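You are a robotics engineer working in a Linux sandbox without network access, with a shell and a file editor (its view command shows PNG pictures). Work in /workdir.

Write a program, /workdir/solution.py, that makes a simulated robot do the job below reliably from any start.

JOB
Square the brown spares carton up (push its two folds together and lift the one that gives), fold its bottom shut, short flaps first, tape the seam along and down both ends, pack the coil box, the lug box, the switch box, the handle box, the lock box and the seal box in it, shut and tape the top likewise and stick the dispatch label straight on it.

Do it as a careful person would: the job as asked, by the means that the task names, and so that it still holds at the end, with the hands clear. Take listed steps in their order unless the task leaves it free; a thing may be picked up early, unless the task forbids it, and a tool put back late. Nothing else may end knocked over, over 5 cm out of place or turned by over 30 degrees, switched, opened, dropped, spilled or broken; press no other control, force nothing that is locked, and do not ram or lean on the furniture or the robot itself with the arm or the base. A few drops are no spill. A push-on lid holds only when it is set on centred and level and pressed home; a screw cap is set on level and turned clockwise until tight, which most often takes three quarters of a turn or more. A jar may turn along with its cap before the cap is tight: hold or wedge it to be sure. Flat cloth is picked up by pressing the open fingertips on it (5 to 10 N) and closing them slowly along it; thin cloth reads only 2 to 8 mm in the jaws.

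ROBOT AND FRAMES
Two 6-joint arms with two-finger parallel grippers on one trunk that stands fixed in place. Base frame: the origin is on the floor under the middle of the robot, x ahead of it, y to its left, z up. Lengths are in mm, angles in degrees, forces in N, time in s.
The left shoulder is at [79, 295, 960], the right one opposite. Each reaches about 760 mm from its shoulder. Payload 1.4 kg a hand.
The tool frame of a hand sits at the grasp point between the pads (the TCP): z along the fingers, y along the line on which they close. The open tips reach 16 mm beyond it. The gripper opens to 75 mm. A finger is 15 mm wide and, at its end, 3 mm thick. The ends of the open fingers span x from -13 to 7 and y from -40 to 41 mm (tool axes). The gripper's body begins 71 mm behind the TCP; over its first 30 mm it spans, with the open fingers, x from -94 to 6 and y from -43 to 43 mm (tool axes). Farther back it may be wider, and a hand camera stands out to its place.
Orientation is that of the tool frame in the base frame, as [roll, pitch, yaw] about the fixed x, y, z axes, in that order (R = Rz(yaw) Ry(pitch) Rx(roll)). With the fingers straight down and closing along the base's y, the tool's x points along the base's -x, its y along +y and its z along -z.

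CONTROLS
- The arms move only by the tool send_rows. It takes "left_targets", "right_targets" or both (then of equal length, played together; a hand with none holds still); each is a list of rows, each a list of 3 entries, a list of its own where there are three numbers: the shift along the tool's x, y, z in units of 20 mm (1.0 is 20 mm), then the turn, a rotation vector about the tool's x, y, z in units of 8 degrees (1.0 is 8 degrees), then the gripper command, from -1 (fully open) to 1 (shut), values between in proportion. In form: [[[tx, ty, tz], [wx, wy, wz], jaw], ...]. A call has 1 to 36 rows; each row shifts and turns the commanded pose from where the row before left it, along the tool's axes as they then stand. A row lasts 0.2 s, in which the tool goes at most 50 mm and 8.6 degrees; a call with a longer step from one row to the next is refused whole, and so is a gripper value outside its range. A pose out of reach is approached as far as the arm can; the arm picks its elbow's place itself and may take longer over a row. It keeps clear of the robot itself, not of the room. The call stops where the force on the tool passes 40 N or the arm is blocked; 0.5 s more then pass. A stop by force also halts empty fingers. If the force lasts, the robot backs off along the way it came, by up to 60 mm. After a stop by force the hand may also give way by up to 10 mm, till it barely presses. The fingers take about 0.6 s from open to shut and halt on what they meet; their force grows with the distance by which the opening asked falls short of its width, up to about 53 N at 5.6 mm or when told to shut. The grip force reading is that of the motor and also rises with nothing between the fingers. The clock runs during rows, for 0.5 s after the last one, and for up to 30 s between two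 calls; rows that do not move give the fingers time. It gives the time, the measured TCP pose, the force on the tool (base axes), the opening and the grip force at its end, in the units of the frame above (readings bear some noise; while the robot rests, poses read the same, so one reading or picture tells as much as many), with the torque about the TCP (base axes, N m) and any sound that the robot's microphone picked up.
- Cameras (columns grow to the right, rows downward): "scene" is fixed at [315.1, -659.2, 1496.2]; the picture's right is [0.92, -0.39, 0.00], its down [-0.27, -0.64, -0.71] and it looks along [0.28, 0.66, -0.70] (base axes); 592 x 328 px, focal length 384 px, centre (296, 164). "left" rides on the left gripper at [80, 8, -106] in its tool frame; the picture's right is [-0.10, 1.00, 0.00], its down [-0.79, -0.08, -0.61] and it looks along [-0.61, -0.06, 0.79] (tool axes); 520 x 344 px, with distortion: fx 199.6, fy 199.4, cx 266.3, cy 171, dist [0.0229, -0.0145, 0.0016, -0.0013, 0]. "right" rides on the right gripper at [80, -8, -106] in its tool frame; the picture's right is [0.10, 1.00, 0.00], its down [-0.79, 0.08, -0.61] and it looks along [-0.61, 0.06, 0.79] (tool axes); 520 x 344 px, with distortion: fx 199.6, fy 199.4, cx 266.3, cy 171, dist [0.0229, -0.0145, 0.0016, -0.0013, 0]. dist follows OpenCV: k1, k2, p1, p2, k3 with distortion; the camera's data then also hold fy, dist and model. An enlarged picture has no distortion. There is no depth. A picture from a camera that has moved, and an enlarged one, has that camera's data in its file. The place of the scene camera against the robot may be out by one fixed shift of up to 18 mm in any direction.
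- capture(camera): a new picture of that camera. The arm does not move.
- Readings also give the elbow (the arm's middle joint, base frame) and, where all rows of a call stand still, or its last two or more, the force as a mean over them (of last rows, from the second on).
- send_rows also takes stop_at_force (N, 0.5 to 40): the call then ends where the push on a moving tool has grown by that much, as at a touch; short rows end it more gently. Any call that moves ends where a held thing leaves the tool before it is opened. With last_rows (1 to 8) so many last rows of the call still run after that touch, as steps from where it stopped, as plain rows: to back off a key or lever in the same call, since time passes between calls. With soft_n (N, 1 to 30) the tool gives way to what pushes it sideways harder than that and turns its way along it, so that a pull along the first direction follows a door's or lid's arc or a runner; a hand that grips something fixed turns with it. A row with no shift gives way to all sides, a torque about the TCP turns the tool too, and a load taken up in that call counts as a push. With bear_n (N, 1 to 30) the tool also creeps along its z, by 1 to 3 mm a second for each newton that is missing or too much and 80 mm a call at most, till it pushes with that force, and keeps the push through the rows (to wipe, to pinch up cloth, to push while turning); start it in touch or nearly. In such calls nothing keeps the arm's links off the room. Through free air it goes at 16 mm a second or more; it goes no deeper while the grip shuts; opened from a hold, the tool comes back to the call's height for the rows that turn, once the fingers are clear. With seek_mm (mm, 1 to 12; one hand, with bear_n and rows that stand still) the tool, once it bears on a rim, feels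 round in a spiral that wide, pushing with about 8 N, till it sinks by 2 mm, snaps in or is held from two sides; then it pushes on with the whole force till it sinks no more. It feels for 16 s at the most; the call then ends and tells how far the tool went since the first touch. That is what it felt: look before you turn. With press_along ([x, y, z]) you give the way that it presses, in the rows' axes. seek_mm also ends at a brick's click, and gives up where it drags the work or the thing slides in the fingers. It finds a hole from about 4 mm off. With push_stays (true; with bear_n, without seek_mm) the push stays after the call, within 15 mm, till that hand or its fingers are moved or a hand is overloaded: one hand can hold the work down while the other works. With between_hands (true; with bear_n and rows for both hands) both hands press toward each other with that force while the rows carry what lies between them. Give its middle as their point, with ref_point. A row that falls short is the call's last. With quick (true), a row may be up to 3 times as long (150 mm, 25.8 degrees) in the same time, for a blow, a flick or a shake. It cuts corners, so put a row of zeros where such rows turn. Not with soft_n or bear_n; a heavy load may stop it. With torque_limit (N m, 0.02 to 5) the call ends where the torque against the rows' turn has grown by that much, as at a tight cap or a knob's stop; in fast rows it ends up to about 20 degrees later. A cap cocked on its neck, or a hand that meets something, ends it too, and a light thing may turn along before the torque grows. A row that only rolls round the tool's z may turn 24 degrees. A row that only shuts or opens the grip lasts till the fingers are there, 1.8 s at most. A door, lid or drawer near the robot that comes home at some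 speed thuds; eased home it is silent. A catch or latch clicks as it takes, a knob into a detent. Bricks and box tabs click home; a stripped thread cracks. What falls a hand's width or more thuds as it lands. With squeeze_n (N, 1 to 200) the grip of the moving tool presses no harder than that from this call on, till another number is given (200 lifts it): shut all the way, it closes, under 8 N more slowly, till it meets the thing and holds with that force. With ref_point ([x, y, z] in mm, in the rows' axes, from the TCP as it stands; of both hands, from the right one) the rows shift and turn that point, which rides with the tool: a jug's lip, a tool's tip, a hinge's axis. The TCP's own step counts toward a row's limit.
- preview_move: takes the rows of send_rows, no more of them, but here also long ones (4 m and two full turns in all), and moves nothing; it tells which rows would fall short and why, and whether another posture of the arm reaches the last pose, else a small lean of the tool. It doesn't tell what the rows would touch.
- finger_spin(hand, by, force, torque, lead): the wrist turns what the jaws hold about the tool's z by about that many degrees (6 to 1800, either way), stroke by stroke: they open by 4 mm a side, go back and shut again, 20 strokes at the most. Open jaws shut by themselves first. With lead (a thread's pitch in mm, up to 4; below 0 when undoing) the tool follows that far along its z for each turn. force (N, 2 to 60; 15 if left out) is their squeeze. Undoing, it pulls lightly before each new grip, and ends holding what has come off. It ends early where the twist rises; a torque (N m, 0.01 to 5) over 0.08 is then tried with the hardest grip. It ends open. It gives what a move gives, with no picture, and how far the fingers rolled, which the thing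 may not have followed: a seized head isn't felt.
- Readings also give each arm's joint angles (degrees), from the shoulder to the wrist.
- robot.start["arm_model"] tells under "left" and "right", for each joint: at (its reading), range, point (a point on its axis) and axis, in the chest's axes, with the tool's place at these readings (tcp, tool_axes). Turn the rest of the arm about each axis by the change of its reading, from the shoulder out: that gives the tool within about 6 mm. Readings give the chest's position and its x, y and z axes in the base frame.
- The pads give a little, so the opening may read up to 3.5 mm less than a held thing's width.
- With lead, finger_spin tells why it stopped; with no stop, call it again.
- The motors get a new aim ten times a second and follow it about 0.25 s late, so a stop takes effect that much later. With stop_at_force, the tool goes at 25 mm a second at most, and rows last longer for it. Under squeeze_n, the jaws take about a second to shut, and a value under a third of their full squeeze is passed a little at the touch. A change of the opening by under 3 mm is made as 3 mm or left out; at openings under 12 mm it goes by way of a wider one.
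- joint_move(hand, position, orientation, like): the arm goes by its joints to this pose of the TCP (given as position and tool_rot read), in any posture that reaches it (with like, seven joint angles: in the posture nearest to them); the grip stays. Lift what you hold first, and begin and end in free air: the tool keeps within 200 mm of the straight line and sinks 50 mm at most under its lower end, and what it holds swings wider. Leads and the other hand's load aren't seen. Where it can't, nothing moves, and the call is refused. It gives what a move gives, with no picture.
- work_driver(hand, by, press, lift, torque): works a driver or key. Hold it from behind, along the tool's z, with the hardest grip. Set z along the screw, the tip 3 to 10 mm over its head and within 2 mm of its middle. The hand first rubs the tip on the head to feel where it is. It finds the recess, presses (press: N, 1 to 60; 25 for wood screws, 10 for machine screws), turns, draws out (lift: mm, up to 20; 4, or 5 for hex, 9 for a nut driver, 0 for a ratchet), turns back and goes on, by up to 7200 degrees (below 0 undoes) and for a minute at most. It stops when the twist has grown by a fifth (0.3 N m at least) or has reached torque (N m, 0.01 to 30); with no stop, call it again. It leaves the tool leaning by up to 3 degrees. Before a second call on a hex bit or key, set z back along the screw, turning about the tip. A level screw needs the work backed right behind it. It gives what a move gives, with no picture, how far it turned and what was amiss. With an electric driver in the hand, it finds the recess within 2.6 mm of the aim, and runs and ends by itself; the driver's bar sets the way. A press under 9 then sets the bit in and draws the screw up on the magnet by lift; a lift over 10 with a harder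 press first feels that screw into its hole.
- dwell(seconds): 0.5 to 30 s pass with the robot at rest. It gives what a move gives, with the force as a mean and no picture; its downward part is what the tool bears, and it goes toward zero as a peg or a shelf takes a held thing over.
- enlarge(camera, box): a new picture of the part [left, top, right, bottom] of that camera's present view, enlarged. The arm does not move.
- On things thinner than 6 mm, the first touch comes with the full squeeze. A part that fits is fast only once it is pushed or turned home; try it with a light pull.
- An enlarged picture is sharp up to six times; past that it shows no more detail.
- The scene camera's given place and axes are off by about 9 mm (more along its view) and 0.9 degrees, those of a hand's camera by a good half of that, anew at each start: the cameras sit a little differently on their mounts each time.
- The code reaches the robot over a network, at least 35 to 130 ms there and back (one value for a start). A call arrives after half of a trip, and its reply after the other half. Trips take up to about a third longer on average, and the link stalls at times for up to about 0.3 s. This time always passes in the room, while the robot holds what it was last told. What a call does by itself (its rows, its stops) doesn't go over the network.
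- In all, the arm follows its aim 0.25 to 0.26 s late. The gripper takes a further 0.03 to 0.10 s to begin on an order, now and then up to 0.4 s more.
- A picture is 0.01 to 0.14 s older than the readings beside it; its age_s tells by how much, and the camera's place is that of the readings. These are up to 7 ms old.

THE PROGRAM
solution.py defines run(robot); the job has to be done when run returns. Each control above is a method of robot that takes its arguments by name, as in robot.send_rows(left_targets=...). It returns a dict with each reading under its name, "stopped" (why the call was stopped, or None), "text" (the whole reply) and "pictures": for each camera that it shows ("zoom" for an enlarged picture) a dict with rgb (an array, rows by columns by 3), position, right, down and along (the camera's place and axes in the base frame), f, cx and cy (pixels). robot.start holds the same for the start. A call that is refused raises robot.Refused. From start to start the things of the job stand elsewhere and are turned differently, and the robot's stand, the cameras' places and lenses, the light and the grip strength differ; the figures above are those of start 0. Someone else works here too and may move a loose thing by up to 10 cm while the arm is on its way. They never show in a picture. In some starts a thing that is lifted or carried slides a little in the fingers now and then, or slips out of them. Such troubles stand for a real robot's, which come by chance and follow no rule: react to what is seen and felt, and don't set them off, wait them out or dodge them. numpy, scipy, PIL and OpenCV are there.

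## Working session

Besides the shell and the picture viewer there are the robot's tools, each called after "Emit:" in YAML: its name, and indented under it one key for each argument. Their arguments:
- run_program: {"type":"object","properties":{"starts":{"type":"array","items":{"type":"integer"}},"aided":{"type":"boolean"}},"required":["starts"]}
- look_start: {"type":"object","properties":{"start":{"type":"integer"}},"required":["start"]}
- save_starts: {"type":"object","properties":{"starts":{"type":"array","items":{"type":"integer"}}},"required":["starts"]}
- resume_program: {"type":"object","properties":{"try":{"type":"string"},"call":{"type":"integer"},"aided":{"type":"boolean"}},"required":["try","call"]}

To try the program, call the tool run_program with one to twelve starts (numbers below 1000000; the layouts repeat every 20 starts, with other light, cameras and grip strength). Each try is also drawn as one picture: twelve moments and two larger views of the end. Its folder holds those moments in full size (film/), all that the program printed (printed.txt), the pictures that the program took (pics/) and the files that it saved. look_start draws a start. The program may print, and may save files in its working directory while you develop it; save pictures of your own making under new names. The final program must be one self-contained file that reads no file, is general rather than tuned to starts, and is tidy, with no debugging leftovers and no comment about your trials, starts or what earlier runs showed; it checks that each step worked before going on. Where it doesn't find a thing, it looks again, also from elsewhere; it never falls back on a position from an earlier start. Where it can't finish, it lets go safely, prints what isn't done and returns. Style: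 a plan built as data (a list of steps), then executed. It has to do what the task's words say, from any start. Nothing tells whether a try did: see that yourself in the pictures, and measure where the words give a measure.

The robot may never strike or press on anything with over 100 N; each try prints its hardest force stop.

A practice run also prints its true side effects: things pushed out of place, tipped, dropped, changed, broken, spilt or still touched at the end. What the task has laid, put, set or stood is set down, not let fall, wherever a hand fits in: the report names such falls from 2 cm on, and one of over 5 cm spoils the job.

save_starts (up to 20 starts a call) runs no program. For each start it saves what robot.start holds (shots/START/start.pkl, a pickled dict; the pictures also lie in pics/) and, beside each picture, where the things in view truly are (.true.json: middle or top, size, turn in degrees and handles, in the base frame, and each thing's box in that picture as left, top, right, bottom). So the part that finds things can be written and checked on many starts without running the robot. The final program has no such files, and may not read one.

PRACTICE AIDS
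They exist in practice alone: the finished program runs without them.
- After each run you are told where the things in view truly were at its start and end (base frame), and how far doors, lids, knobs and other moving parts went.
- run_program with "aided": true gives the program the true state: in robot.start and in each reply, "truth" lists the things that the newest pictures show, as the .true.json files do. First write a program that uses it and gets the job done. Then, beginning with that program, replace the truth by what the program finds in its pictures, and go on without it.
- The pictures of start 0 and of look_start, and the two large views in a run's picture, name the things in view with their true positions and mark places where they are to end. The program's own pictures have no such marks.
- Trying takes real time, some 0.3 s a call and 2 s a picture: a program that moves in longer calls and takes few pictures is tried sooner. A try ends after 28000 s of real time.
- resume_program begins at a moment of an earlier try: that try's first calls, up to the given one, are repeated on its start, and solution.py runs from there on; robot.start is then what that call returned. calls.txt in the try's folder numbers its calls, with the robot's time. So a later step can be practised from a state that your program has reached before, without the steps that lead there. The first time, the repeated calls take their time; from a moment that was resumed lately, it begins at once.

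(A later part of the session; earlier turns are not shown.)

```bash
cd /workdir; cat dev/src/50_boxes.py dev/src/35_finding.py
```

```text
# ------------------------------------------------------------------------------------------------------- boxes

BOX_SQUEEZE = 12


def note_boxes(job, views, names=BOXES):
    """Bring the places of the boxes on the table up to date."""
    cells = np.stack([MAP_X, MAP_Y, np.full_like(MAP_X, TABLE + 20), np.zeros_like(MAP_X)], axis=-1)[:, :, None]
    fixtures = [block for name in ('gun', 'feeder', 'card') if name in job.things for block in job.things[name].blocks()]
    region = (clearance(cells, fixtures) > 15) & (MAP_X > job.edge) & (MAP_X < job.things['card'].x)
    region &= (MAP_Y < job.left_end) & (MAP_Y > job.gun_place.y + 150)
    for name in names:
        box = None if name in job.packed else find_box(views, name, region)
        job.things.pop(name, None)
        if box:
            job.things[name] = box


def grasps(arm, box, leans=(0, 10, 20, 30, 40, 50, 60), tilts=(0, -8, 8, -16, 16)):
    """Ways to come down on a box, each with the width that the jaws will meet as its note."""
    for quarter, lean, tilt, play in itertools.product(range(4), leans, tilts, (22, 13)):
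        width, heading = box.size[1 - quarter % 2], box.yaw + 90 * quarter
        if width + play <= OPEN:
            R = fingers(heading, lean) @ spin(X, tilt)
            grasp = Aim.at(box.foot((box.raised + max(box.size[2] - 16, 15)) * Z), R, part=TIP - 9 * Z)
            cost = lean / 200 + abs(tilt) / 25 + 0.3 * (play < 20) + 0.2 * (width > min(box.size[:2]))
            yield Way(arm, [grasp.shifted(50 * Z - 20 * R[:, 2]), grasp], width + play, cost, width)

def locate_box(job, name):
    """Look for a box on the table: where it was, then everywhere, then from other sides."""
    if name in job.things:
        note_boxes(job, job.look(job.things[name], 130), [name])
    for q in (REST, *SURVEY[[0, 4, 6]]):
        if name in job.things:
            return job.things[name]
        job.rest(job.right)
        job.swing(job.left, mirrored(job.left, q))
        note_boxes(job, [job.cameras.take(camera) for camera in (None, *job.arms)], [name])
    raise Trouble(f'the {name} box is not in view')


def pick_box(job, name, ways_to):
    """Take a box up in the best of the ways that `ways_to` gives; gives the way and the box's foot in the tool frame."""
    for _ in range(4):
        planned = job.things[name]
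        way = needed(job.choose(ways_to(planned), [name]), f'take the {name} box')
        job.begin(way)
        box = locate_box(job, name)
        box = replace(box, yaw=planned.yaw + wrap(box.yaw - planned.yaw, 180))
        if box.size == planned.size and box.is_near(planned, 12, 10) and way.arm.is_at(way.aims[0]):
            break
    else:
        raise Trouble(f'the {name} box does not stay in place')
    arm, (above, grasp) = way.arm, (Aim(box.foot @ planned.foot.inverse() @ aim.pose) for aim in way.aims)
    job.rig.move({arm: [above, above.towards(grasp, 0.6)]})
    job.rig.settle(arm)
    job.rig.move({arm: [grasp]}, 12)
    if abs(job.rig.grip(arm, 0, BOX_SQUEEZE) - way.note) > 5:
        job.rig.grip(arm, way.gap)
        raise Trouble(f'the jaws missed the {name} box')
    tool = arm.pose
    level = Pose(grasp.pose.p, tool.R @ spin(X, atan(tool.R[2, 1], -tool.R[2, 2])))
    held = level.inverse() @ box.foot
    corners = held(np.stack(grid((-0.27, 0.27), (-0.3, 0.3), [0.5]), axis=-1) * box.size)
    arm.load = Load(tuple((*corner, box.size[2] / 2 + 2) for corner in corners))
    del job.things[name]
    job.rig.move({arm: [above]}, 20)
    return way, box, held


def put_box(job, way):
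    """Set the held box down at the last aim of a way, let go and draw back along it."""
    arm, down = way.arm, way.aims[-1]
    job.begin(way)
    job.rig.move({arm: way.aims[1:-1] + [down.shifted(12 * Z)]}, 18)
    job.rig.settle(arm)
    job.rig.move({arm: [down._replace(force=-1.0 * Z)]}, 8)
    if job.rig.opening(arm) < 15:
        raise Trouble('the box has slipped out of the jaws')
    job.rig.grip(arm, way.gap)
    arm.load = Load()
    job.rig.move({arm: way.aims[-2::-1]}, 20)


def free_spots(job, box, towards, keep_out=()):
    """Places for a box with room for the fingers around it, those near a point first."""
    x, y = grid(np.arange(job.edge + 50, job.edge + 330, 20), np.arange(-120, job.left_end - 50, 20))
    balls = np.stack([x, y, np.full_like(x, TABLE + 15), np.full_like(x, norm(vec(*box.size[:2])) / 2)], axis=-1)[:, None]
    free = clearance(balls, job.obstacles()) > 22
    if keep_out:
        free &= clearance(balls, keep_out) > 5
    return sorted(zip(x[free], y[free]), key=lambda spot: norm(vec(*spot) - towards))


def move_box(job, name, towards, keep_out=(), ways_on=None):
    """Move a box to a free spot near a point, from where it can be taken on in one of the ways `ways_on` gives."""
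    taken, box, held = pick_box(job, name, lambda box: [way for arm in job.arms for way in grasps(arm, box)])

    def way_to(spot):
        down = Aim(spot.foot @ held.inverse())
        return taken._replace(aims=[down.shifted(55 * Z), down], cost=0)

    for x, y in free_spots(job, box, towards, keep_out):
        spots = [box.moved_to(x, y, box.yaw + turn) for turn in range(-180, 180, 15)]
        spots = [spot for spot in spots if taken.arm.margin(way_to(spot).joints()).min() > 5]
        if ways_on:
            spots = [spot for spot in spots if any(job.rate(way) > 0.5 for way in ways_on(spot))]
        way = job.choose([way_to(spot)._replace(note=spot) for spot in spots])
        if way:
            put_box(job, way)
            job.things[name] = way.note
            job.rest(way.arm)
            return
    put_box(job, way_to(box))
    job.things[name] = box
    raise Trouble(f'there is no free place for the {name} box')


def boxes_in_the_way(job):
    return sorted((name for name in BOXES if job.things[name].room(work_zone(job)) < 0), key=lambda name: job.things[name].x)


def work_zone(job):
    """The room that the carton and the left hand need."""
    x, y = job.site
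    flat, goal = job.carton.foot, job.flat_place.foot
    sweep = [Block(flat.towards(goal, share), vec(190, 132, 100)) for share in (0.25, 0.5, 0.75, 1)]
    return sweep + [Block.between((0, y - 300, TABLE), (x + 150, y + 170, TABLE + 99)),
                    Block.between((0, y, TABLE), (x + 115, y + 255, TABLE + 99))]


def make_room(job):
    for name in boxes_in_the_way(job):
        move_box(job, name, vec(job.edge + 60, 200), work_zone(job))


def room_made(job):
    job.rest()
    note_boxes(job, [job.cameras.take(camera) for camera in (None, *job.arms)])
    for name in BOXES.keys() - job.things.keys():
        locate_box(job, name)
    return not boxes_in_the_way(job)


# ----------------------------------------------------------------------------------------------- finding things

CELL = 4.0
MAP_X, MAP_Y = np.meshgrid(np.arange(150, 1000, CELL), np.arange(-1100, 750, CELL), indexing='ij')


def colour_map(views, colours, height=0.0):
    """For each cell of a level map, the share of the views that see it in one of the named colours."""
    points = np.stack([MAP_X, MAP_Y, np.full_like(MAP_X, TABLE + height)], axis=-1)
    seen = sum(view.sample(view.free, points) for view in views)
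    return sum(view.sample(view.mask(colours), points) for view in views) / (seen + 0.5)


def smoothed(chart, size):
    return cv2.GaussianBlur(np.float32(chart), (0, 0), size / CELL)


def peak(chart):
    """The place and the value of a map's highest cell."""
    cell = chart.argmax()
    return MAP_X.flat[cell], MAP_Y.flat[cell], chart.flat[cell]


def silhouette(view, solids):
    """Convex solids drawn in a view: the mask, and the part of the picture that it covers."""
    outlines = [view.project(solid) for solid in solids if (view.pose.local(solid)[:, 2] > 5).all()]
    every = np.concatenate(outlines or [np.zeros((1, 2))])
    low = np.clip(every.min(axis=0).astype(int), 0, np.array(view.shape[::-1]) - 1)
    high = np.clip(every.max(axis=0).astype(int) + 2, low + 1, view.shape[::-1])
    mask = np.zeros((high - low)[::-1], np.uint8)
    for outline in outlines:
        cv2.fillConvexPoly(mask, cv2.convexHull(np.int32((outline - low) * 16)), 1, cv2.LINE_8, 4)
    return mask, (slice(low[1], high[1]), slice(low[0], high[0]))


class Evidence:
    """Pictures in which each pixel speaks for a thing (its own colours) or against it."""

    def __init__(self, views, own, against):
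        self.images = [(view, view.mask(own) - view.mask(against) * (1 - view.mask(own))) for view in views]

    def covered(self, thing):
        solids = thing.solids()
        for view, image in self.images:
            mask, part = silhouette(view, solids)
            yield image[part][mask > 0]

    def score(self, thing):
        return sum(values.sum() for values in self.covered(thing))

    def support(self, thing):
        """The share of the telling pixels in a thing's silhouette that speak for it."""
        values = np.concatenate(list(self.covered(thing)))
        return (values > 0).sum() / ((values != 0).sum() + 20)

    def fit(self, guesses, rounds=5, **steps):
        """Take the best guess and change the named fields, in ever finer steps, until its silhouette fits."""
        thing = max(guesses, key=self.score)
        best = self.score(thing)
        for scale in 0.5 ** np.arange(rounds):
            for _ in range(8):
                before = best
                for (name, step), sign in itertools.product(steps.items(), (1, -1)):
                    trial = replace(thing, **{name: getattr(thing, name) + sign * scale * step})
                    score = self.score(trial)
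                    if score > best:
                        thing, best = trial, score
                if best == before:
                    break
        return thing


def find_table(views):
    """The x of the table's near edge and the y of its left and right ends."""
    top = colour_map(views, 'table carton') > 0.45
    rows = np.flatnonzero(top.sum(axis=1) * CELL > 500)
    if not len(rows):
        raise Trouble('the table is not in view')
    columns = np.flatnonzero(top[rows[0]:rows[0] + 70].sum(axis=0) * CELL > 60)
    return MAP_X[rows[0], 0] - CELL / 2, MAP_Y[0, columns[-1]], MAP_Y[0, columns[0]]


def find_flat_carton(views):
    x, y, _ = peak(smoothed(colour_map(views, 'carton', 10), 70))
    evidence = Evidence(views, 'carton', 'table pale')
    carton = evidence.fit([Carton(x, y, yaw) for yaw in range(-170, 0, 10)], x=12, y=12, yaw=4)
    if evidence.support(carton) < 0.8:
        raise Trouble('the flat carton is not in view')
    return carton


def find_card(views, edge):
    pale = colour_map(views, 'pale', 10) * (MAP_X > edge + 300)
    foot = pale * np.roll(colour_map(views, 'table carton', 10), 6, axis=0)
    x, y, _ = peak(cv2.blur(np.float32(foot), (int(420 / CELL), 3)))
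    return Evidence(views, 'pale', 'table').fit([Card(x - 15, y)], rounds=3, x=8, y=8)


def find_gun(views):
    ring, core = colour_map(views, 'orange', 53), colour_map(views, 'blue', 53)
    x, y, _ = peak(smoothed(core, 16) * smoothed(ring, 36) * smoothed(ring + core, 30) ** 2)
    evidence = Evidence(views, 'orange blue', 'table')
    gun = evidence.fit([Gun(x, y, yaw) for yaw in range(-180, 180, 6)], x=6, y=6, yaw=3)
    if evidence.support(gun) < 0.8:
        raise Trouble('the tape gun is not in view')
    return gun


def find_feeder(views, edge):
    """The label feeder and the label that it holds out."""
    top = FEEDER_SIZE[2]
    region = (MAP_X > edge + 200) & (MAP_X < edge + 520)
    chart = smoothed(colour_map(views, 'pale', top), 25) * smoothed(colour_map(views, 'green', top), 35)
    x, y, _ = peak(chart * smoothed(colour_map(views, 'dark', top / 2), 35) * region)
    guesses = [Cuboid(x, y, yaw, tuple(LABEL_SIZE), top - 0.5) for yaw in range(-150, -20, 10)]
    evidence = Evidence(views, 'pale green', 'dark table')
    label = evidence.fit(guesses, x=8, y=8, yaw=4)
    if evidence.support(label) < 0.7:
        raise Trouble('the label is not in view')
    guess = Cuboid(*label.foot(26 * Y)[:2], label.yaw, tuple(FEEDER_SIZE))
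    return Evidence(views, 'dark', 'table').fit([guess], rounds=3, x=3, y=3), label


def find_box(views, name, region):
    """A box that lies in a region of the map, on whichever side; None if none is seen."""
    colour, size = BOXES[name]
    x, y, strength = peak(smoothed(colour_map(views, colour, size[2] / 2) * region, 14))
    if strength < 0.08:
        return None
    evidence = Evidence(views, colour + ' pale', 'table carton')
    fits = []
    for order in ((0, 1, 2), (2, 1, 0), (2, 0, 1)):
        guesses = [Cuboid(x, y, yaw, tuple(size[axis] for axis in order)) for yaw in range(-90, 90, 45)]
        fits += [evidence.fit([guess], rounds=2, x=6, y=6, yaw=14) for guess in guesses]
    box = evidence.fit(fits, rounds=3, x=2, y=2, yaw=4)
    return box if evidence.support(box) > 0.6 else None
```

```bash
cd /workdir; cat dev/src/30_camera.py; cat dev/b.py dev/go.py dev/g1.py dev/tail.py dev/why.py dev/L.py dev/lg dev/ed.py
```

```text
# ----------------------------------------------------------------------------------------------------- cameras

TABLE_COLOUR = vec(1.225, 1, 0.818)
# Ranges of hue and saturation after the white balance, and of brightness as a share of the table's.
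COLOURS = {'table': ((12, 31), (0.24, 0.42), (0.3, 1.6)), 'carton': ((31, 44), (0.37, 0.66), (0.25, 9)),
           'red': ((-15, 14), (0.42, 1), (0.3, 9)), 'orange': ((17, 36), (0.56, 1), (0.3, 9)),
           'yellow': ((42, 66), (0.42, 1), (0.4, 9)), 'green': ((110, 165), (0.25, 1), (0.25, 9)),
           'blue': ((200, 235), (0.3, 1), (0.35, 9)), 'purple': ((258, 310), (0.22, 1), (0.3, 9)),
           'pale': ((-45, 315), (0, 0.22), (0.95, 9)), 'dark': ((-45, 315), (0, 0.24), (0, 0.8))}


def camera_pose(picture):
    """A picture's camera as the robot gives it: x to the right, y downward, z along the view."""
    left, _, right = np.linalg.svd(np.column_stack([picture['right'], picture['down'], picture['along']]))
    return Pose(vec(*picture['position']), left @ right)


class View:
    """An undistorted picture with the true pose of its camera and the postures of the arms at that moment."""

    def __init__(self, picture, arm, motors):
        self.arm, self.motors = arm, motors
        self.told = self.pose = camera_pose(picture)
        self.focal = vec(picture['f'], picture.get('fy', picture['f']))
        self.centre = vec(picture['cx'], picture['cy']) - 0.5
        self.rgb = np.ascontiguousarray(picture['rgb'], np.uint8)
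        self.shape = self.rgb.shape[:2]
        if picture.get('dist') is not None:
            lens = np.array([[self.focal[0], 0, self.centre[0]], [0, self.focal[1], self.centre[1]], [0, 0, 1]])
            maps = cv2.initUndistortRectifyMap(lens, vec(*picture['dist']), None, lens, self.shape[::-1], cv2.CV_32F)
            self.rgb = cv2.remap(self.rgb, *maps, cv2.INTER_CUBIC, borderMode=cv2.BORDER_REPLICATE)
        self.gaps = {each: each.gap for each in motors}
        self.free = self.hsv = None

    def project(self, points):
        local = self.pose.local(points)
        return local[..., :2] / np.maximum(local[..., 2:], 5) * self.focal + self.centre

    def rays(self, pixels):
        """Unit directions through pixels, in the camera's axes."""
        flat = (pixels - self.centre) / self.focal
        return unit(np.concatenate([flat, np.ones_like(flat[..., :1])], axis=-1))

    def at_height(self, pixels, z):
        rays = self.rays(pixels) @ self.pose.R.T
        return self.pose.p + rays * (z - self.pose.p[2]) / np.minimum(rays[..., 2:], -1e-3)

    def sample(self, image, points):
        """The values of an image at the places where a two-dimensional array of points shows; 0 outside it."""
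        pixels = np.clip(self.project(points), -9, 9999).astype(np.float32)
        return cv2.remap(image.astype(np.float32), pixels, None, cv2.INTER_LINEAR)

    def mask_arms(self):
        """Work out which pixels no arm can be hiding."""
        hidden = np.zeros(self.shape, np.uint8)
        turns = np.arange(0, 360, 30)[:, None]
        for arm, motor in self.motors.items():
            for *centre, radius in arm.balls(arm.true_joints(motor), self.gaps[arm]):
                radius += 4 if arm is self.arm else 10
                if self.pose.local(vec(*centre))[2] > radius:
                    sight = unit(centre - self.pose.p)
                    across = unit(np.cross(sight, self.pose.R[:, 0]))
                    rim = centre + radius * (cos(turns) * across + sin(turns) * np.cross(sight, across))
                    cv2.fillConvexPoly(hidden, self.project(rim).round().astype(np.int32), 1)
        self.free = hidden == 0

    def table_pixels(self):
        """The colours of pixels that show the bare table."""
        points = np.stack(grid(np.arange(300, 800, 8), np.arange(-800, 500, 8), [TABLE]), axis=-1)[None]
        colours = self.sample(self.rgb, points)[self.sample(self.free, points) > 0.99] + 1
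        return colours[norm(np.log(colours / colours[:, 1:2] / TABLE_COLOUR)) < 0.13]

    def balance(self, gains):
        """Take the camera's colour cast and exposure out of the picture."""
        table = self.table_pixels()
        level = np.median(table[:, 0]) if len(table) > 60 else 0.9 * np.median(self.rgb.max(axis=2)[self.free])
        self.hsv = cv2.cvtColor(cv2.GaussianBlur(np.float32(self.rgb * gains / level), (0, 0), 0.6), cv2.COLOR_RGB2HSV)
        self.hsv[..., 0] = (self.hsv[..., 0] + 45) % 360 - 45

    def mask(self, colours):
        """1 where a pixel has one of the named colours and no arm hides it."""
        masks = [cv2.inRange(self.hsv, *np.float32(COLOURS[colour]).T.copy()) for colour in colours.split()]
        return np.float32(np.any(masks, axis=0) & self.free)


class Cameras:
    """Takes pictures and keeps what is known about the cameras."""

    def __init__(self, rig):
        self.rig = rig
        self.scene_error = Pose()
        self.gains = {}
        pictures = rig.robot.start['pictures']
        self.lenses = {arm: View(pictures[arm.name if arm else 'scene'], arm, {}) for arm in (None, *rig.arms)}
        for arm in rig.arms:
            arm.mount = arm.reading.inverse() @ self.lenses[arm].told

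    def pose(self, arm):
        return arm.pose @ arm.mount if arm else self.lenses[None].told @ self.scene_error

    def take(self, arm=None, box=None):
        """A picture from a hand's camera or else from the scene's, enlarged if a box is given."""
        camera, robot = arm.name if arm else 'scene', self.rig.robot
        if box is None:
            picture = robot.capture(camera=camera)['pictures'][camera]
        else:
            picture = robot.enlarge(camera=camera, box=[float(edge) for edge in box])['pictures']['zoom']
        view = View(picture, arm, {each: each.motor for each in self.rig.arms})
        view.pose = self.pose(arm)
        view.mask_arms()
        view.balance(self.gains.get(arm, 1))
        return view

    def close_up(self, arm, block):
        """A picture enlarged around a block; None if that camera does not face it."""
        lens = self.lenses[arm]
        lens.pose, size = self.pose(arm), vec(*lens.shape[::-1])
        if (abs(lens.project(block.pose.p) / size - 0.5) > 0.52).any():
            return None
        pixels = np.clip(lens.project(block.corners()), 0, size)
        half = size / 2 * np.clip((np.ptp(pixels, axis=0) / size).max(), 0.2, 1)
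        if half[0] > 0.45 * size[0]:
            return self.take(arm)
        middle = np.clip((pixels.min(axis=0) + pixels.max(axis=0)) / 2, half, size - half)
        return self.take(arm, (*middle - half, *middle + half))

    def find_casts(self, views):
        """Set each camera's white balance by the table's colour."""
        for arm in {view.arm for view in views}:
            table = np.concatenate([view.table_pixels() for view in views if view.arm is arm])
            if len(table) < 200:
                raise Trouble('the table is not in view')
            self.gains[arm] = TABLE_COLOUR / np.median(table / table[:, 1:2], axis=0)
        for view in views:
            view.balance(self.gains[view.arm])


"b.py EXP [RUN CALL] : build a dev solution.py"
import sys,glob,base64,zlib
src=''.join(open(f).read() for f in sorted(glob.glob('/workdir/dev/src/*.py')))
if sys.argv[1]=='final': out=src.rstrip()+'\n'
else:
    res=None
    if len(sys.argv)>2:
        d=glob.glob(f'/workdir/runs/{sys.argv[2]}'+('' if '_' in sys.argv[2] else '_*'))[0]; res=(int(sys.argv[3]),base64.b64encode(zlib.compress(open(f'{d}/state{sys.argv[3]}.pkl','rb').read())))
    out="__name__='L';"+src+f'RESUME={res!r}\n'+open('/workdir/dev/tail.py').read()+open('/workdir/dev/why.py').read()+open(f'/workdir/dev/{sys.argv[1]}.py').read()
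compile(out,'s','exec'); open('/workdir/solution.py','w').write(out)
STOP=99
def experiment(job):
    while getattr(job,'step',0)<min(STOP,len(PLAN)):
        job.step=getattr(job,'step',0); s=PLAN[job.step]
        for job.attempt in range(TRIES):
            log('==',job.step,s.name,job.attempt); t=time.process_time()
            s.act(job,*s.args); ok=s.done(job,*s.args); report(job); log('   ok',ok,'cpu',round(time.process_time()-t))
            if ok: break
        else: print('FAILED',s.name); return
        job.step+=1; checkpoint(job,s.name)
TRIES=1
STOP=99
def experiment(job):
    while getattr(job,'step',0)<min(STOP,len(PLAN)):
        job.step=getattr(job,'step',0); s=PLAN[job.step]
        for job.attempt in range(TRIES):
            log('==',job.step,s.name,job.attempt); t=time.process_time()
            s.act(job,*s.args); ok=s.done(job,*s.args); report(job); log('   ok',ok,'cpu',round(time.process_time()-t))
            if ok: break
        else: print('FAILED',s.name); return
        job.step+=1; checkpoint(job,s.name)
TRIES=1
_f=Job.follow
def follow(s,ways,first,last=None,speed=12):
    ii=list(range(len(ways[0].aims))[first:last])
    for k in range(0,len(ii),3): _f(s,ways,ii[k],ii[k:k+3][-1]+1,speed); show(s.rig,'  %d'%ii[k:k+3][-1])
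Job.follow=follow
# ---- dev harness
import sys,types,pickle,base64,zlib,time,traceback
np.set_printoptions(precision=1,suppress=True,linewidth=170)
def I(v): return '('+','.join('%d'%round(x) for x in v)+')'
_m=types.ModuleType('L'); _m.__dict__.update(globals()); sys.modules['L']=_m
Rig.__getstate__=lambda s:{k:v for k,v in s.__dict__.items() if k not in('robot','reply')}
TRUTH={}; FRESH={}; LOG=[]; LOGF=open('log.txt','w',buffering=1); VIEWS=[]
def log(*a): print(*a,file=LOGF)
class Spy:
    def __init__(s,r,n): s.r=r; s.start=r.start; s.Refused=r.Refused; s.n=n; s.t=0; s.see(r.start)
    def see(s,r):
        T={t['name'].replace('brown spares ','').replace('carton ',''):t for t in r.get('truth',[])}; TRUTH.update(T); FRESH.update(T); return T
    def __getattr__(s,k):
        def f(**kw):
            s.n+=1; r=getattr(s.r,k)(**kw)
            if k in('send_rows','dwell'): FRESH.clear()
            T=s.see(r); s.t=r.get('t',s.t)
            ex={a:v for a,v in r.items() if not a.startswith(('left_','right_','chest')) and a not in('text','t','truth','pictures','arm_model') and 'joints allow' not in a and 'stopped in' not in a and 'so far' not in a and v is not None}
            if ex and k in('send_rows','dwell'): log('  !!',s.n,s.t,str(ex)[:200])
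            LOG.append((s.n,k,{a:v for a,v in r.items() if a not in('text','pictures','truth')},T)); return r
        return f
def st():
    T=FRESH
    return ' '.join('%s=%d'%(''.join(w[0] for w in k.split()[:2]),t['now']) for k,t in sorted(T.items()) if 'now' in t and k!='back wall' and abs(t['now'])>=1 and not(k=='right wall' and 'left wall' in T))+(' c%s %d %d'%(I(T['carton']['centre']),T['carton']['yaw'],T['carton']['tilt']) if 'carton' in T else '')
def show(rig,tag=''):
    log(tag,'#%d'%rig.robot.n,*['%s%s e%s F%s g%d'%(a.name[0],I(a.pose.p),I(a.pose.p-a.aim.pose.p),I(rig.reply[a.name+'_ft_force']),rig.opening(a)) for a in rig.arms],st())
_take=Cameras.take
def _spy_take(s,*a,**k):
    v=_take(s,*a,**k); v.n=s.rig.robot.n; VIEWS.append(v); return v
Cameras.take=_spy_take
def checkpoint(job,tag=''):
    job.rig.wait(.5); n=job.rig.robot.n; pickle.dump((job,TRUTH),open(f'state{n}.pkl','wb')); log('CHECKPOINT',n,tag,'t',job.rig.robot.t)
def dump(name,x): pickle.dump(x,open(name+'.pkl','wb'))
def run(robot):
    robot=Spy(robot,RESUME[0] if RESUME else 0)
    if RESUME:
        job,T=pickle.loads(zlib.decompress(base64.b64decode(RESUME[1]))); TRUTH.update({**T,**TRUTH}); job.rig.robot=robot; job.rig.note(robot.start)
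    else: job=Job(robot)
    try: experiment(job)
    except Exception as e: log(traceback.format_exc()); print('EXC',repr(e)[:200])
    dump('log',LOG); dump('views',(VIEWS,TRUTH,job))
def report(job):
    c=job.carton; t=TRUTH['carton']
    if not hasattr(job,'G'):
        tc=vec(*t['centre'])+75*spin(Z,t['yaw'])@X; job.G=c.foot@Carton(tc[0],tc[1],t['yaw']).foot.inverse()
        log('   edge',job.edge,job.left_end,job.right_end,'gauge',I(c.foot.p-tc),*[a.offset for a in job.arms])
    log('   seen',I((c.x,c.y,c.yaw)),'corner %d'%c.corner,'lying'*c.lying,I((c.front,c.right,c.back,c.left)),'| true',st())
    bad=[(n,I(job.G(TRUTH[n+' box']['centre'])-job.things[n].middle.p)) for n in BOXES if n in job.things and n+' box' in TRUTH and norm(job.G(TRUTH[n+' box']['centre'])-job.things[n].middle.p)>11]
    if bad: log('   boxes off',bad)
def _traced(f):
    def g(s,*a,**k):
        try: return f(s,*a,**k)
        finally:
            if VERBOSE: show(s,'    '+f.__name__)
    return g
VERBOSE=0
Rig.move=_traced(Rig.move)
_wait=Rig.wait
def _w(s,t):
    _wait(s,t)
    if t>3: show(s,'    wait')
Rig.wait=_w
def why(j,w,touching=(),scenes=None):
    a=w.arm; q=w.joints(); B=a.balls(q,w.gap); b=a.balls(q,w.gap,Load())[:,FINGER_ENDS:]; m=np.minimum(q-JOINT_LOW,JOINT_HIGH-q); o=j.rig.other(a)
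    near=min([(clearance(B,t.blocks()).min(),n) for n,t in j.things.items() if n not in touching]+[(99,'')])
    own=[clearance(x,s) for x,s in zip(b,scenes)] if scenes else clearance(b,[k for n in touching for k in j.things[n].blocks()]) if touching else []
    return f'{a.name[0]} cost{w.cost:.2f} margin{I(m.min(1))} q{m.min(0).argmin()+1} {near[1]}={near[0]:.0f} table={clearance(b,[j.table]).min():.0f} own{I(own)} sep={separation(B,o.balls(o.q)).min():.0f}'
def _why(f):
    def g(j,ways,touching=(),scenes=None,**k):
        ways=list(ways); r=f(j,ways,touching,scenes,**k)
        if r is None and touching and ways:
            for a in j.arms:
                ws=[w for w in ways if w.arm is a]
                if ws: log('   NO WAY',why(j,max(ws,key=lambda w:j.rate(w,touching,scenes)),touching,scenes))
        elif r is not None and WHY:
            for w in ([r] if isinstance(r,Way) else r): log('   way',why(j,w,touching,scenes))
        return r
    return g
WHY=0
Job.choose=_why(Job.choose); Job.choose_pair=_why(Job.choose_pair)
import glob,pickle,json,sys,os,time
exec(compile(''.join(open(f).read() for f in sorted(glob.glob('/workdir/dev/src/*.py'))),'src','exec'))
np.set_printoptions(precision=1,suppress=True,linewidth=170)
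def I(v): return '('+','.join('%d'%round(x) for x in v)+')'
def loadviews(run): return pickle.load(open(glob.glob(f'/workdir/runs/{run}'+('' if '_' in run else '_*'))[0]+'/views.pkl','rb'))
def mont(ims,cols,sc=1,out='/workdir/pics/m.png'):
    ims=[cv2.resize(i,None,fx=sc,fy=sc,interpolation=cv2.INTER_AREA if sc<1 else cv2.INTER_CUBIC) for i in ims]; ims=[i if i.ndim==3 else np.dstack([i]*3) for i in ims]
    H=max(i.shape[0] for i in ims);W=max(i.shape[1] for i in ims); M=np.zeros(((len(ims)+cols-1)//cols*H,cols*W,3),np.uint8)
    for k,i in enumerate(ims): M[k//cols*H:k//cols*H+i.shape[0],k%cols*W:k%cols*W+i.shape[1]]=i
    cv2.imwrite(out,M[:,:,::-1])
EDG=[(a,b) for a in range(8) for b in range(a) if bin(a^b).count('1')==1]
def draw(v,blocks,k=1,col=(255,0,0),im=None):
    im=cv2.resize(v.rgb,None,fx=k,fy=k,interpolation=cv2.INTER_CUBIC) if im is None else im
    for b in blocks:
        if (v.pose.local(b.corners())[:,2]<10).any(): continue
        P=(((v.project(b.corners())+.5)*k-.5)*16).round().astype(int)
        for i,j in EDG: cv2.line(im,tuple(map(int,P[i])),tuple(map(int,P[j])),col,1,cv2.LINE_AA,4)
    return im
def tblock(t): return Block(Pose(vec(*t['centre']),spin(Z,t['yaw'])),vec(*t['size'])/2)
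log=print
exec(open('/workdir/dev/why.py').read()); WHY=1
def state(run,n):
    "a job from a checkpoint whose arms go where they are told"
    j,T=pickle.load(open(glob.glob(f'/workdir/runs/{run}'+('' if '_' in run else '_*'))[0]+f'/state{n}.pkl','rb')); j.T=T; ideal(j); return j
def ideal(j):
    def send(commands,**k):
        for a,p in commands.items(): a.command=a.reading=p[-1]
    j.rig.send=send; j.rig.wait=lambda s:0
    globals().update(see_carton=lambda job,*a,**k:(job.rest(),job.carton)[1], locate_box=lambda job,n:job.things[n])
def calls(run,a,b):
    for n,k,r,T in pickle.load(open(glob.glob(f'/workdir/runs/{run}'+('' if '_' in run else '_*'))[0]+'/log.pkl','rb')):
        if a<=n<=b and k in('send_rows','dwell'): print(n,r['t'],*[h[0]+I(r[h+'_position'])+I(r[h+'_ft_force']) for h in('left','right')],T.get('carton',{}).get('centre'),r.get('heard',''))
#!/bin/bash
n=$(ls /workdir/runs | tail -1 | cut -c1-3); for d in /workdir/runs/${1:-$n}_*; do echo "# $d"; cut -c1-${W:-200} $d/log.txt | grep -v '^ *\^' | tail -${N:-60}; done
import glob
def sub(a,b,n=1):
    hits=[f for f in glob.glob('/workdir/dev/src/*.py') if a in open(f).read()]
    c=sum(open(f).read().count(a) for f in hits)
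    assert c==n or (n==0 and c),(c,a)
    for f in hits: s=open(f).read(); open(f,'w').write(s.replace(a,b))
def redef(start,new):
    "replace the def/class that begins with `start` (with its indentation)"
    hits=[f for f in glob.glob('/workdir/dev/src/*.py') if '\n'+start in open(f).read()]; assert len(hits)==1,(hits,start)
    L=open(hits[0]).read().split('\n'); ii=[i for i,l in enumerate(L) if l.startswith(start)]; assert len(ii)==1; i=ii[0]; ind=len(start)-len(start.lstrip()); j=i+1
    while j<len(L) and (not L[j].strip() or len(L[j])-len(L[j].lstrip())>ind): j+=1
    if new:
        while not L[j-1].strip(): j-=1
    open(hits[0],'w').write('\n'.join(L[:i]+(new.strip('\n').split('\n') if new else [])+L[j:]))
```

View /workdir/start0/pics/000_scene.png

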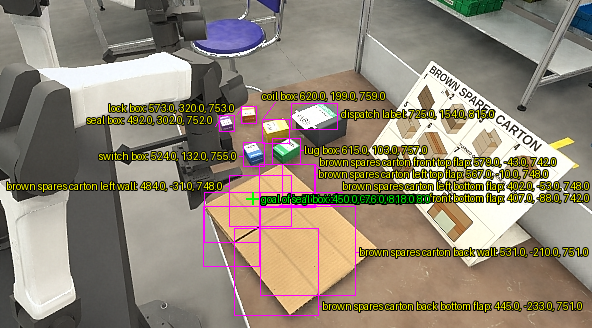

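```bash
cd /workdir; cat dev/e5.py; echo ------; cat dev/e7.py; echo -----; cat dev/e15.py; echo -----; cat dev/e14.py; ls runs | tr '\n' ' '
```

```text
def run(robot):
    b=Bot(robot)
    c=V(429,-77,740); yaw=-92
    u=rot(Z,yaw)@X; v=rot(Z,yaw)@Y
    P=lambda a,bb,z: c+a*u+bb*v+z*Z
    def snap(): b.zoom('scene',P(0,0,80),700)
    b.go('left',b.cmd['left'][0]+V(0,30,60)); b.jaw['left']=0; b.jgo('left',V(330,220,960),down(-50,30)); b.cap('left')
    def at(th): return P(85+150*cs(th)[0],0,21+150*cs(th)[1])
    RR=down(60,0); b.jaw['right']=1
    b.go('right',at(77)+30*Z+30*u,RR); b.go('right',at(77)+30*Z); b.go('right',*loaded('right',at(77),RR,-5*Z-1*u),step=12); b.show('right')
    for th in (90,110,130,148,130,110,92):
        b.go('right',*loaded('right',at(th),RR,-5*Z-1*u),step=10); b.show('right',th)
    b.go('right',at(92)+40*Z,RR,step=15); b.show('right'); b.jgo('right',V(350,-330,950),down(30,20)); b.cap('right'); b.cap('scene')
    T=b.truth(b.last); c=V(*T['carton']['centre'][:2],740); yaw=T['carton']['yaw']; u=rot(Z,yaw)@X; v=rot(Z,yaw)@Y
    def hands(o,phi,F,out=0):
        r=[]
        for h,n in(('left',u),('right',-u)):
            c_,s_=cs(phi); d=v*s_-Z*c_; R=frame(n*.62+d*.78,x=-(v*c_+Z*s_))
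            r.append(loaded(h,o-n*(114+out)-R[:,2]*15,R,n*F))
        return r
    o=P(-25,0,77); b.jaw={'left':1,'right':1}
    L,R=hands(o+20*Z,55,0,40); b.play({'left':b.jpath('left',*L),'right':b.jpath('right',*R)})
    b.both(*hands(o,55,0,10),15); b.both(*hands(o,55,4),8); b.show('left'); b.show('right')
    for phi,z in((55,100),(35,150),(15,160),(-5,160),(-20,150)):
        b.both(*hands(P(-25,0,z+15),phi,4),15,4); b.show('right')
    snap(); b.both(*hands(P(-25,0,149),-20,4),5); b.show('right'); b.both(*hands(P(-25,0,149),-20,0,30),8); b.show('right'); snap(); b.cap('right')
    b.grip('left',0,1)
------
def run(robot):
    b=Bot(robot)
    c=V(499,-76,866); yaw=-93
    u=rot(Z,yaw)@X; v=rot(Z,yaw)@Y
    P=lambda a,bb,z: c+a*u+bb*v+z*Z
    def snap(): b.zoom('scene',P(0,0,0),600)
    L,R=b.cmd['left'],b.cmd['right']
    def sq(o,phi,F,out=0):
        r=[]
        for h,n in(('left',u),('right',-u)):
            c_,s_=cs(phi); d=v*s_-Z*c_; R=frame(n*.62+d*.78,x=-(v*c_+Z*s_))
            r.append(loaded(h,o-n*(114+out)-R[:,2]*15,R,n*F))
        return r
    b.both(*sq(c,45,0,45)); b.both(*sq(c,45,3),8); c=V(455,-40,866); b.both(*sq(c,45,3),8); b.both(*sq(c,45,0,45),10); b.cap('scene'); b.grip('left',0,1); b.show('left')
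    T=b.truth(); yaw=T['carton']['yaw']; u=rot(Z,yaw)@X; v=rot(Z,yaw)@Y
    if robot.__class__.__name__!='Fake': c=np.array(T['carton']['centre'])+76*v
    def hands(al,F=3,out=0,up=0):
        r=[]
        for h,n in(('left',u),('right',-u)):
            c_,s_=cs(al); d=unit(n+.45*v); R=lean(-d,-(50-al*.12)); f=n*c_-Z*s_
            r.append(tipload(h,P(0,10,47)-n*108+55*(Z*c_+n*s_)-f*(4+out)+up*Z,R,f*F))
        return r
    b.both(*hands(0,0,60)); b.both(*hands(0,0,10),15); b.cap('scene')
    for al in (20,50,80,100,120,140,150):
        b.both(*hands(al),8); b.show('left',al); print(I(b.r['right_ft_force']))
    snap()
    for al in (120,90): b.both(*hands(al,0),8)
    b.both(*hands(80,0,0,80),10); b.show('left')
    for T in (10,30,60):
        b.both(*hands(60,0),10)
        for al in (90,120,150): b.both(*hands(al),8)
        for k in range(max(1,T//30)): robot.dwell(seconds=min(T,30))
        b.show('left')
        for al in (120,90): b.both(*hands(al,0),8)
        b.both(*hands(80,0,0,80),10); b.show('left',T)
    b.cap('left');b.grip('left',0,1)
-----
CAM={'left':(V(80,8,-106),np.array([[-.1,1,0],[-.79,-.08,-.61],[-.61,-.06,.79]])),'right':(V(80,-8,-106),np.array([[.1,1,0],[-.79,.08,-.61],[-.61,.06,.79]]))}
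def run(robot):
    b=Bot(robot); rng=np.random.default_rng(1)
    park={'left':fk('left',V(55,5,95,60,0,0)),'right':fk('right',V(-15,-35,105,70,0,0))}
    b.play({h:b.jpath(h,*park[h]) for h in BASE}); pic=b.cap('scene'); b.cap('right'); b.grip('left',75,1)
    T=b.truth(); T.update(b.truth(b.last)); pickle.dump(T,open('truth.pkl','wb'))
    H,W=pic['rgb'].shape[:2]
    for i in range(2):
        for j in range(2): robot.enlarge(camera='scene',box=[i*W/2,j*H/2,(i+1)*W/2,(j+1)*H/2])
    t=T.get('back wall'); c=V(*t['centre'])+V(0,70,0)
    for h in BASE:
        Q=[]
        while len(Q)<400:
            q=rng.uniform(V(-80,-30,40,-80,-60,-112),V(80,70,150,84,60,112)); p,R,J=fk(h,q,True)
            cam=p+R@CAM[h][0]; d=CAM[h][1]@R.T@(c-cam); sg=1 if h=='left' else -1
            if not(230<p[0]<520 and -150<sg*p[1]<520 and 860<p[2]<1050 and R[2,2]<-.45 and cam[2]>900 and cam[0]>200 and J[3][0]>200): continue
            if d[2]>0 and abs(d[0]/d[2])<.7 and -.55<d[1]/d[2]<.15: Q.append(q)
        S=[Q[0]]
        for k in range(21): S.append(max(Q,key=lambda q:min(np.linalg.norm((q-s)*V(2,1.5,1.5,1,1.5,.7)) for s in S)))
        q=ik(h,*b.cmd[h])
        while S:
            i=min(range(len(S)),key=lambda i:np.linalg.norm(S[i]-q)); q=S.pop(i)
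            b.jgo(h,*fk(h,q)); b.grip(h,75 if len(S)%4 else 0,2); b.cap(h)
        b.jgo(h,*park[h])
-----
def run(robot):
    b=Bot(robot); b.cap('scene'); b.cap('right'); b.jaw={'left':1,'right':1}; b.grip('left',0,1)
    def th():
        T=b.truth(); return T.get('left wall',T.get('right wall',{'now':-1}))['now']
    for k,(la,toe,gap) in enumerate(((57,30,0),(50,25,0),(45,25,0),(62,38,0),(52,12,0),(50,25,3),(38,0,3),(44,0,0),(40,25,0),(38,0,0))):
        T=b.truth(); c=np.array(T['carton']['centre']); c[2]=740; yaw=T['carton']['yaw']
        u=rot(Z,yaw)@X; v=rot(Z,yaw)@Y
        P=lambda a,bb,z: c+a*u+bb*v+z*Z
        RL=rot(Z,toe)@frame(u*cs(la)[1]-Z*cs(la)[0],x=-v); RR=rot(Z,-toe)@frame(-u*cs(la)[1]-Z*cs(la)[0],x=-v)
        H=lambda o,z,zr,F,N,Nr: (tipload('left',P(-112-o,0,z),RL,u*F-N*Z),tipload('right',P(262+o,0,zr),RR,-u*F-Nr*Z))
        b.jaw={h:1-gap/37.5 for h in BASE}
        L,R=H(25,40,40,0,0,0); b.play({'left':b.jpath('left',*L),'right':b.jpath('right',*R)})
        b.both(*H(20,2,2,0,0,0),15); b.both(*H(20,2,2,0,2,2),8); b.both(*H(0,2,2,7,2,2),8); t0=th()
        b.both(*H(0,2,2,12,5,1),8)
        for F in range(12,38,3):
            b.both(*H(0,2,22,F,6,1),8)
            if th()>t0+.25: break
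        print((la,toe,gap),t0,F,th(),I(b.r['left_position']),I(b.r['right_position']),I(b.r['left_ft_force']),I(b.r['right_ft_force']),b.r['right_finger_gap'])
        b.both(*H(0,2,3,5,0,0),12); b.both(*H(25,10,10,0,0,0),12)
        b.go('right',*tipload('right',P(280,0,40),RR,0*Z)); b.go('right',*tipload('right',P(200,0,15),RR,0*Z));  b.go('right',*tipload('right',P(200,0,10),RR,-4*Z)); b.go('right',*tipload('right',P(200,0,40),RR,0*Z))
002_start13 003_start13 004_start13 005_start2 006_start7 007_start7 008_start7 009_start7 010_start7 011_start7 012_start7 013_start7 014_start7 015_start7 016_start7 017_start7 018_start7 019_start7 020_start7 021_start7 022_start7 023_start7 024_start7 025_start7 026_start7 027_start7 028_start7 029_start0 029_start1 029_start7 030_start0 030_start1 030_start9 031_start0 032_start0 033_start0 034_start0 035_start0 036_start0 037_start0 038_start0 039_start0 040_start0 041_start0 
```

```bash
cd /workdir; for f in e9 e10 e11 e12; do echo "--- $f"; cat dev/$f.py; done
```

```text
--- e9
def run(robot):
    b=Bot(robot); fake=robot.__class__.__name__=='Fake'
    c=V(483,-48,866); yaw=-100
    U=lambda: rot(Z,yaw)@X; W=lambda: rot(Z,yaw)@Y
    P=lambda a,bb,z: c+a*U()+bb*W()+z*Z
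    def snap(): b.zoom('scene',P(0,0,0),600)
    def upd():
        nonlocal c,yaw
        b.cap('scene'); T=b.truth(b.last); print(b.st(b.last))
        if not fake: yaw=T['carton']['yaw']; c=np.array(T['carton']['centre'])+76*W(); c[2]=866
    b.go('left',*b.pose('left'),step=15); b.grip('left',75); b.go('left',b.cmd['left'][0]+80*Z,step=15); upd()
    def pinch(al,N=0,T=0,out=0):
        Q=rot(U(),-al); R=Q@lean(-U(),-45); p=P(-40,-75,50.5)+Q@Z*(62+out)
        return loaded('left',p,R,-N*Z,-T*U())
    b.go('left',*pinch(3,out=50)); b.go('left',*pinch(3),step=15); b.grip('left',0,4)
    c=V(450,-100,866); yaw=-60
    b.go('left',*pinch(3),step=10,astep=4); upd(); b.show('left')
    for al in (3,20,40,60,75):
        b.go('left',*pinch(al,8,max(0,.42-.5*cs(al)[1])),step=8,astep=4); b.show('left',al)
    robot.dwell(seconds=10); b.go('left',*pinch(45),step=8,astep=4); b.grip('left',30); b.go('left',*pinch(35,out=20),step=10); b.go('left',b.cmd['left'][0]+50*Z); upd()
    R=lean(-U(),-45); H=lambda z,F=0: tipload('left',P(-30,0,52+z),R,-F*Z)
    b.jaw['left']=-1; b.go('left',*H(80)); b.go('left',*H(35),step=12); b.go('left',*H(25,8),step=10); b.show('left'); b.grip('left',50); b.show('left')
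    b.jaw['left']=1-34/37.5; b.go('left',*H(0,15),step=10); b.show('left'); robot.dwell(seconds=10)
    for F in (12,9,6,12): b.go('left',*H(0,F),step=10); b.show('left',F)
    snap(); b.cap('left'); b.cap('right'); b.grip('right',0,1)
--- e10
def run(robot):
    b=Bot(robot); fake=robot.__class__.__name__=='Fake'
    c=V(463,-81,866); yaw=-68
    U=lambda: rot(Z,yaw)@X; W=lambda: rot(Z,yaw)@Y
    P=lambda a,bb,z: c+a*U()+bb*W()+z*Z
    def snap(): b.zoom('scene',P(0,0,0),600)
    def upd():
        nonlocal c,yaw
        b.cap('right'); T=b.truth(b.last); print(b.st(b.last))
        if not fake: yaw=T['carton']['yaw']; c=np.array(T['carton']['centre'])+76*W(); c[2]=866
    b.go('left',*b.pose('left'),step=15); b.go('left',b.cmd['left'][0]+80*Z,step=15); upd()
    R=lean(-U(),-45)
    def hand(al,F,up=0,out=0):
        c_,s_=cs(al); f=W()*c_-Z*s_
        return tipload('left',P(-10,-75,50.5)+60*(Z*c_+W()*s_)-f*(4+out)+up*Z,R,-Z*F)
    b.jaw['left']=1; b.go('left',*hand(37,0,50)); b.go('left',*hand(37,0),step=12)
    for al in (45,70,90): b.go('left',*hand(al,12),step=8); b.show('left',al)
    robot.dwell(seconds=10); b.go('left',*hand(70,0),step=10); b.go('left',*hand(70,0,70),step=15); upd()
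    H=lambda z,F=0: tipload('left',P(-50,0,52+z),R,-F*Z)
    b.jaw['left']=1-60/37.5; b.go('left',*H(80)); b.go('left',*H(35),step=12); b.go('left',*H(20,10),step=10); b.show('left')
    b.jaw['left']=1-40/37.5; b.go('left',*H(0,18),step=10); b.show('left'); robot.dwell(seconds=10)
    for F in (12,9,6,14): b.go('left',*H(0,F),step=10); b.show('left',F)
    upd(); b.cap('left')
    takegun(b,V(464,-546,769),10); b.grip('right',0,1)
--- e11
def run(robot):
    b=Bot(robot); fake=robot.__class__.__name__=='Fake'
    c=V(497,-80,866); yaw=-66
    U=lambda: rot(Z,yaw)@X; W=lambda: rot(Z,yaw)@Y
    P=lambda a,bb,z: c+a*U()+bb*W()+z*Z
    loc=lambda p: I(rot(Z,-yaw)@(p-c))
    def upd():
        nonlocal c,yaw
        b.cap('scene'); T=b.truth(b.last); print(b.st(b.last))
        if not fake: yaw=T['carton']['yaw']; c=np.array(T['carton']['centre'])+76*W(); c[2]=866
    b.go('left',*b.pose('left'),step=15); b.go('left',b.cmd['left'][0]+70*Z,step=15); upd()
    R=lean(-U(),-38)
    H=lambda z,F=0: tipload('left',P(-60,3,52+z),R,-F*Z)
    b.jaw['left']=-1; b.go('left',*H(70)); b.go('left',*H(35),step=12); b.go('left',*H(20,10),step=10); b.show('left')
    b.go('left',*H(0,22),step=10); b.show('left'); b.grip('left',60); b.show('left',loc(b.pose('left')[0])); robot.dwell(seconds=10)
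    for F in (14,10,18): b.go('left',*H(0,F),step=10); b.show('left',F)
    upd(); d=-U()
    def to(a,z,l,F): b.go('right',*gunload(P(a,0,z),d,l,F),step=10,astep=4); print(loc(rollerat(b)),I(rot(Z,-yaw)@b.r['right_ft_force']),b.st())
    def snap(): b.zoom('scene',rollerat(b),350); b.cap('left')
    b.jgo('right',*gunload(P(200,-70,0),d,-15,0*Z))
    to(150,0,-15,0*Z); to(130,0,-22,0*Z); snap(); to(123,0,-22,4*d); to(123,25,-22,4*d); snap(); to(123,50,-22,4*d); to(119,61,-15,4*d-4*Z);  to(105,64,0,3*d-8*Z); snap()
    for a in (70,30): to(a,64,10,3*d-8*Z)
    snap(); to(20,100,10,0*Z); snap(); b.grip('right',0,1)
--- e12
def run(robot):
    b=Bot(robot); fake=robot.__class__.__name__=='Fake'
    c=V(491,-77,866); yaw=-66
    U=lambda: rot(Z,yaw)@X; W=lambda: rot(Z,yaw)@Y
    P=lambda a,bb,z: c+a*U()+bb*W()+z*Z
    loc=lambda p: I(rot(Z,-yaw)@(p-c))
    def upd():
        nonlocal c,yaw
        b.cap('left'); b.cap('scene'); T=b.truth(b.last); print(b.st(b.last))
        if not fake: yaw=T['carton']['yaw']; c=np.array(T['carton']['centre'])+76*W(); c[2]=866
    R=lean(-U(),-45)
    H=lambda F,G=0: tipload('left',P(-68,0,52),R,-F*Z+G*U())
    b.go('left',*H(9)); c=P(90,-25,0); b.go('left',*H(9,4),step=8); b.go('left',*H(9),step=8); upd(); b.go('left',*H(16),step=8); b.show('left'); upd()
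    d=-U()
    def to(a,z,l,F,s=0): b.go('right',*gunload(P(a,s+4,z),d,l,F),step=10,astep=4); print(loc(rollerat(b)),I(rot(Z,-yaw)@b.r['right_ft_force']),b.st())
    def snap(): b.zoom('scene',rollerat(b)-40*d,400)
    b.jgo('right',*gunload(P(200,-70,0),d,-5,0*Z))
    to(140,0,-5,0*Z); to(123,0,-5,3*d); to(123,50,-5,3*d)
    to(123,64,-5,2*d); to(112,66,0,1*d); to(100,65,0,1*d); to(100,64,0,1*d-6*Z); snap()
    for a,s in ((60,6),(20,12),(-20,18)): to(a,64,0,2*d-6*Z,s)
    snap()
    b.go('left',*b.pose('left'),step=15); b.go('left',b.cmd['left'][0]+50*Z+50*d,step=15); b.show('left'); b.jgo('left',V(490,160,900),down(-80,45)); b.cap('left'); snap()
    to(-60,64,20,2*d-6*Z,10); to(-100,64,40,2*d-6*Z); b.cap('left'); snap(); to(-110,64,42,2*d-3*Z); to(-120,61,45,0*d-2*Z); to(-123,50,45,-1*d-2*Z); b.cap('left')
    to(-123,30,45,-1*d-2*Z); to(-123,0,45,-1*d-2*Z); b.cap('left'); snap()
    for a in (-135,-150,-170,-200): to(a,0,45+(a+135)*.5,0*Z)
    b.cap('left'); snap(); b.grip('right',0,1)
```

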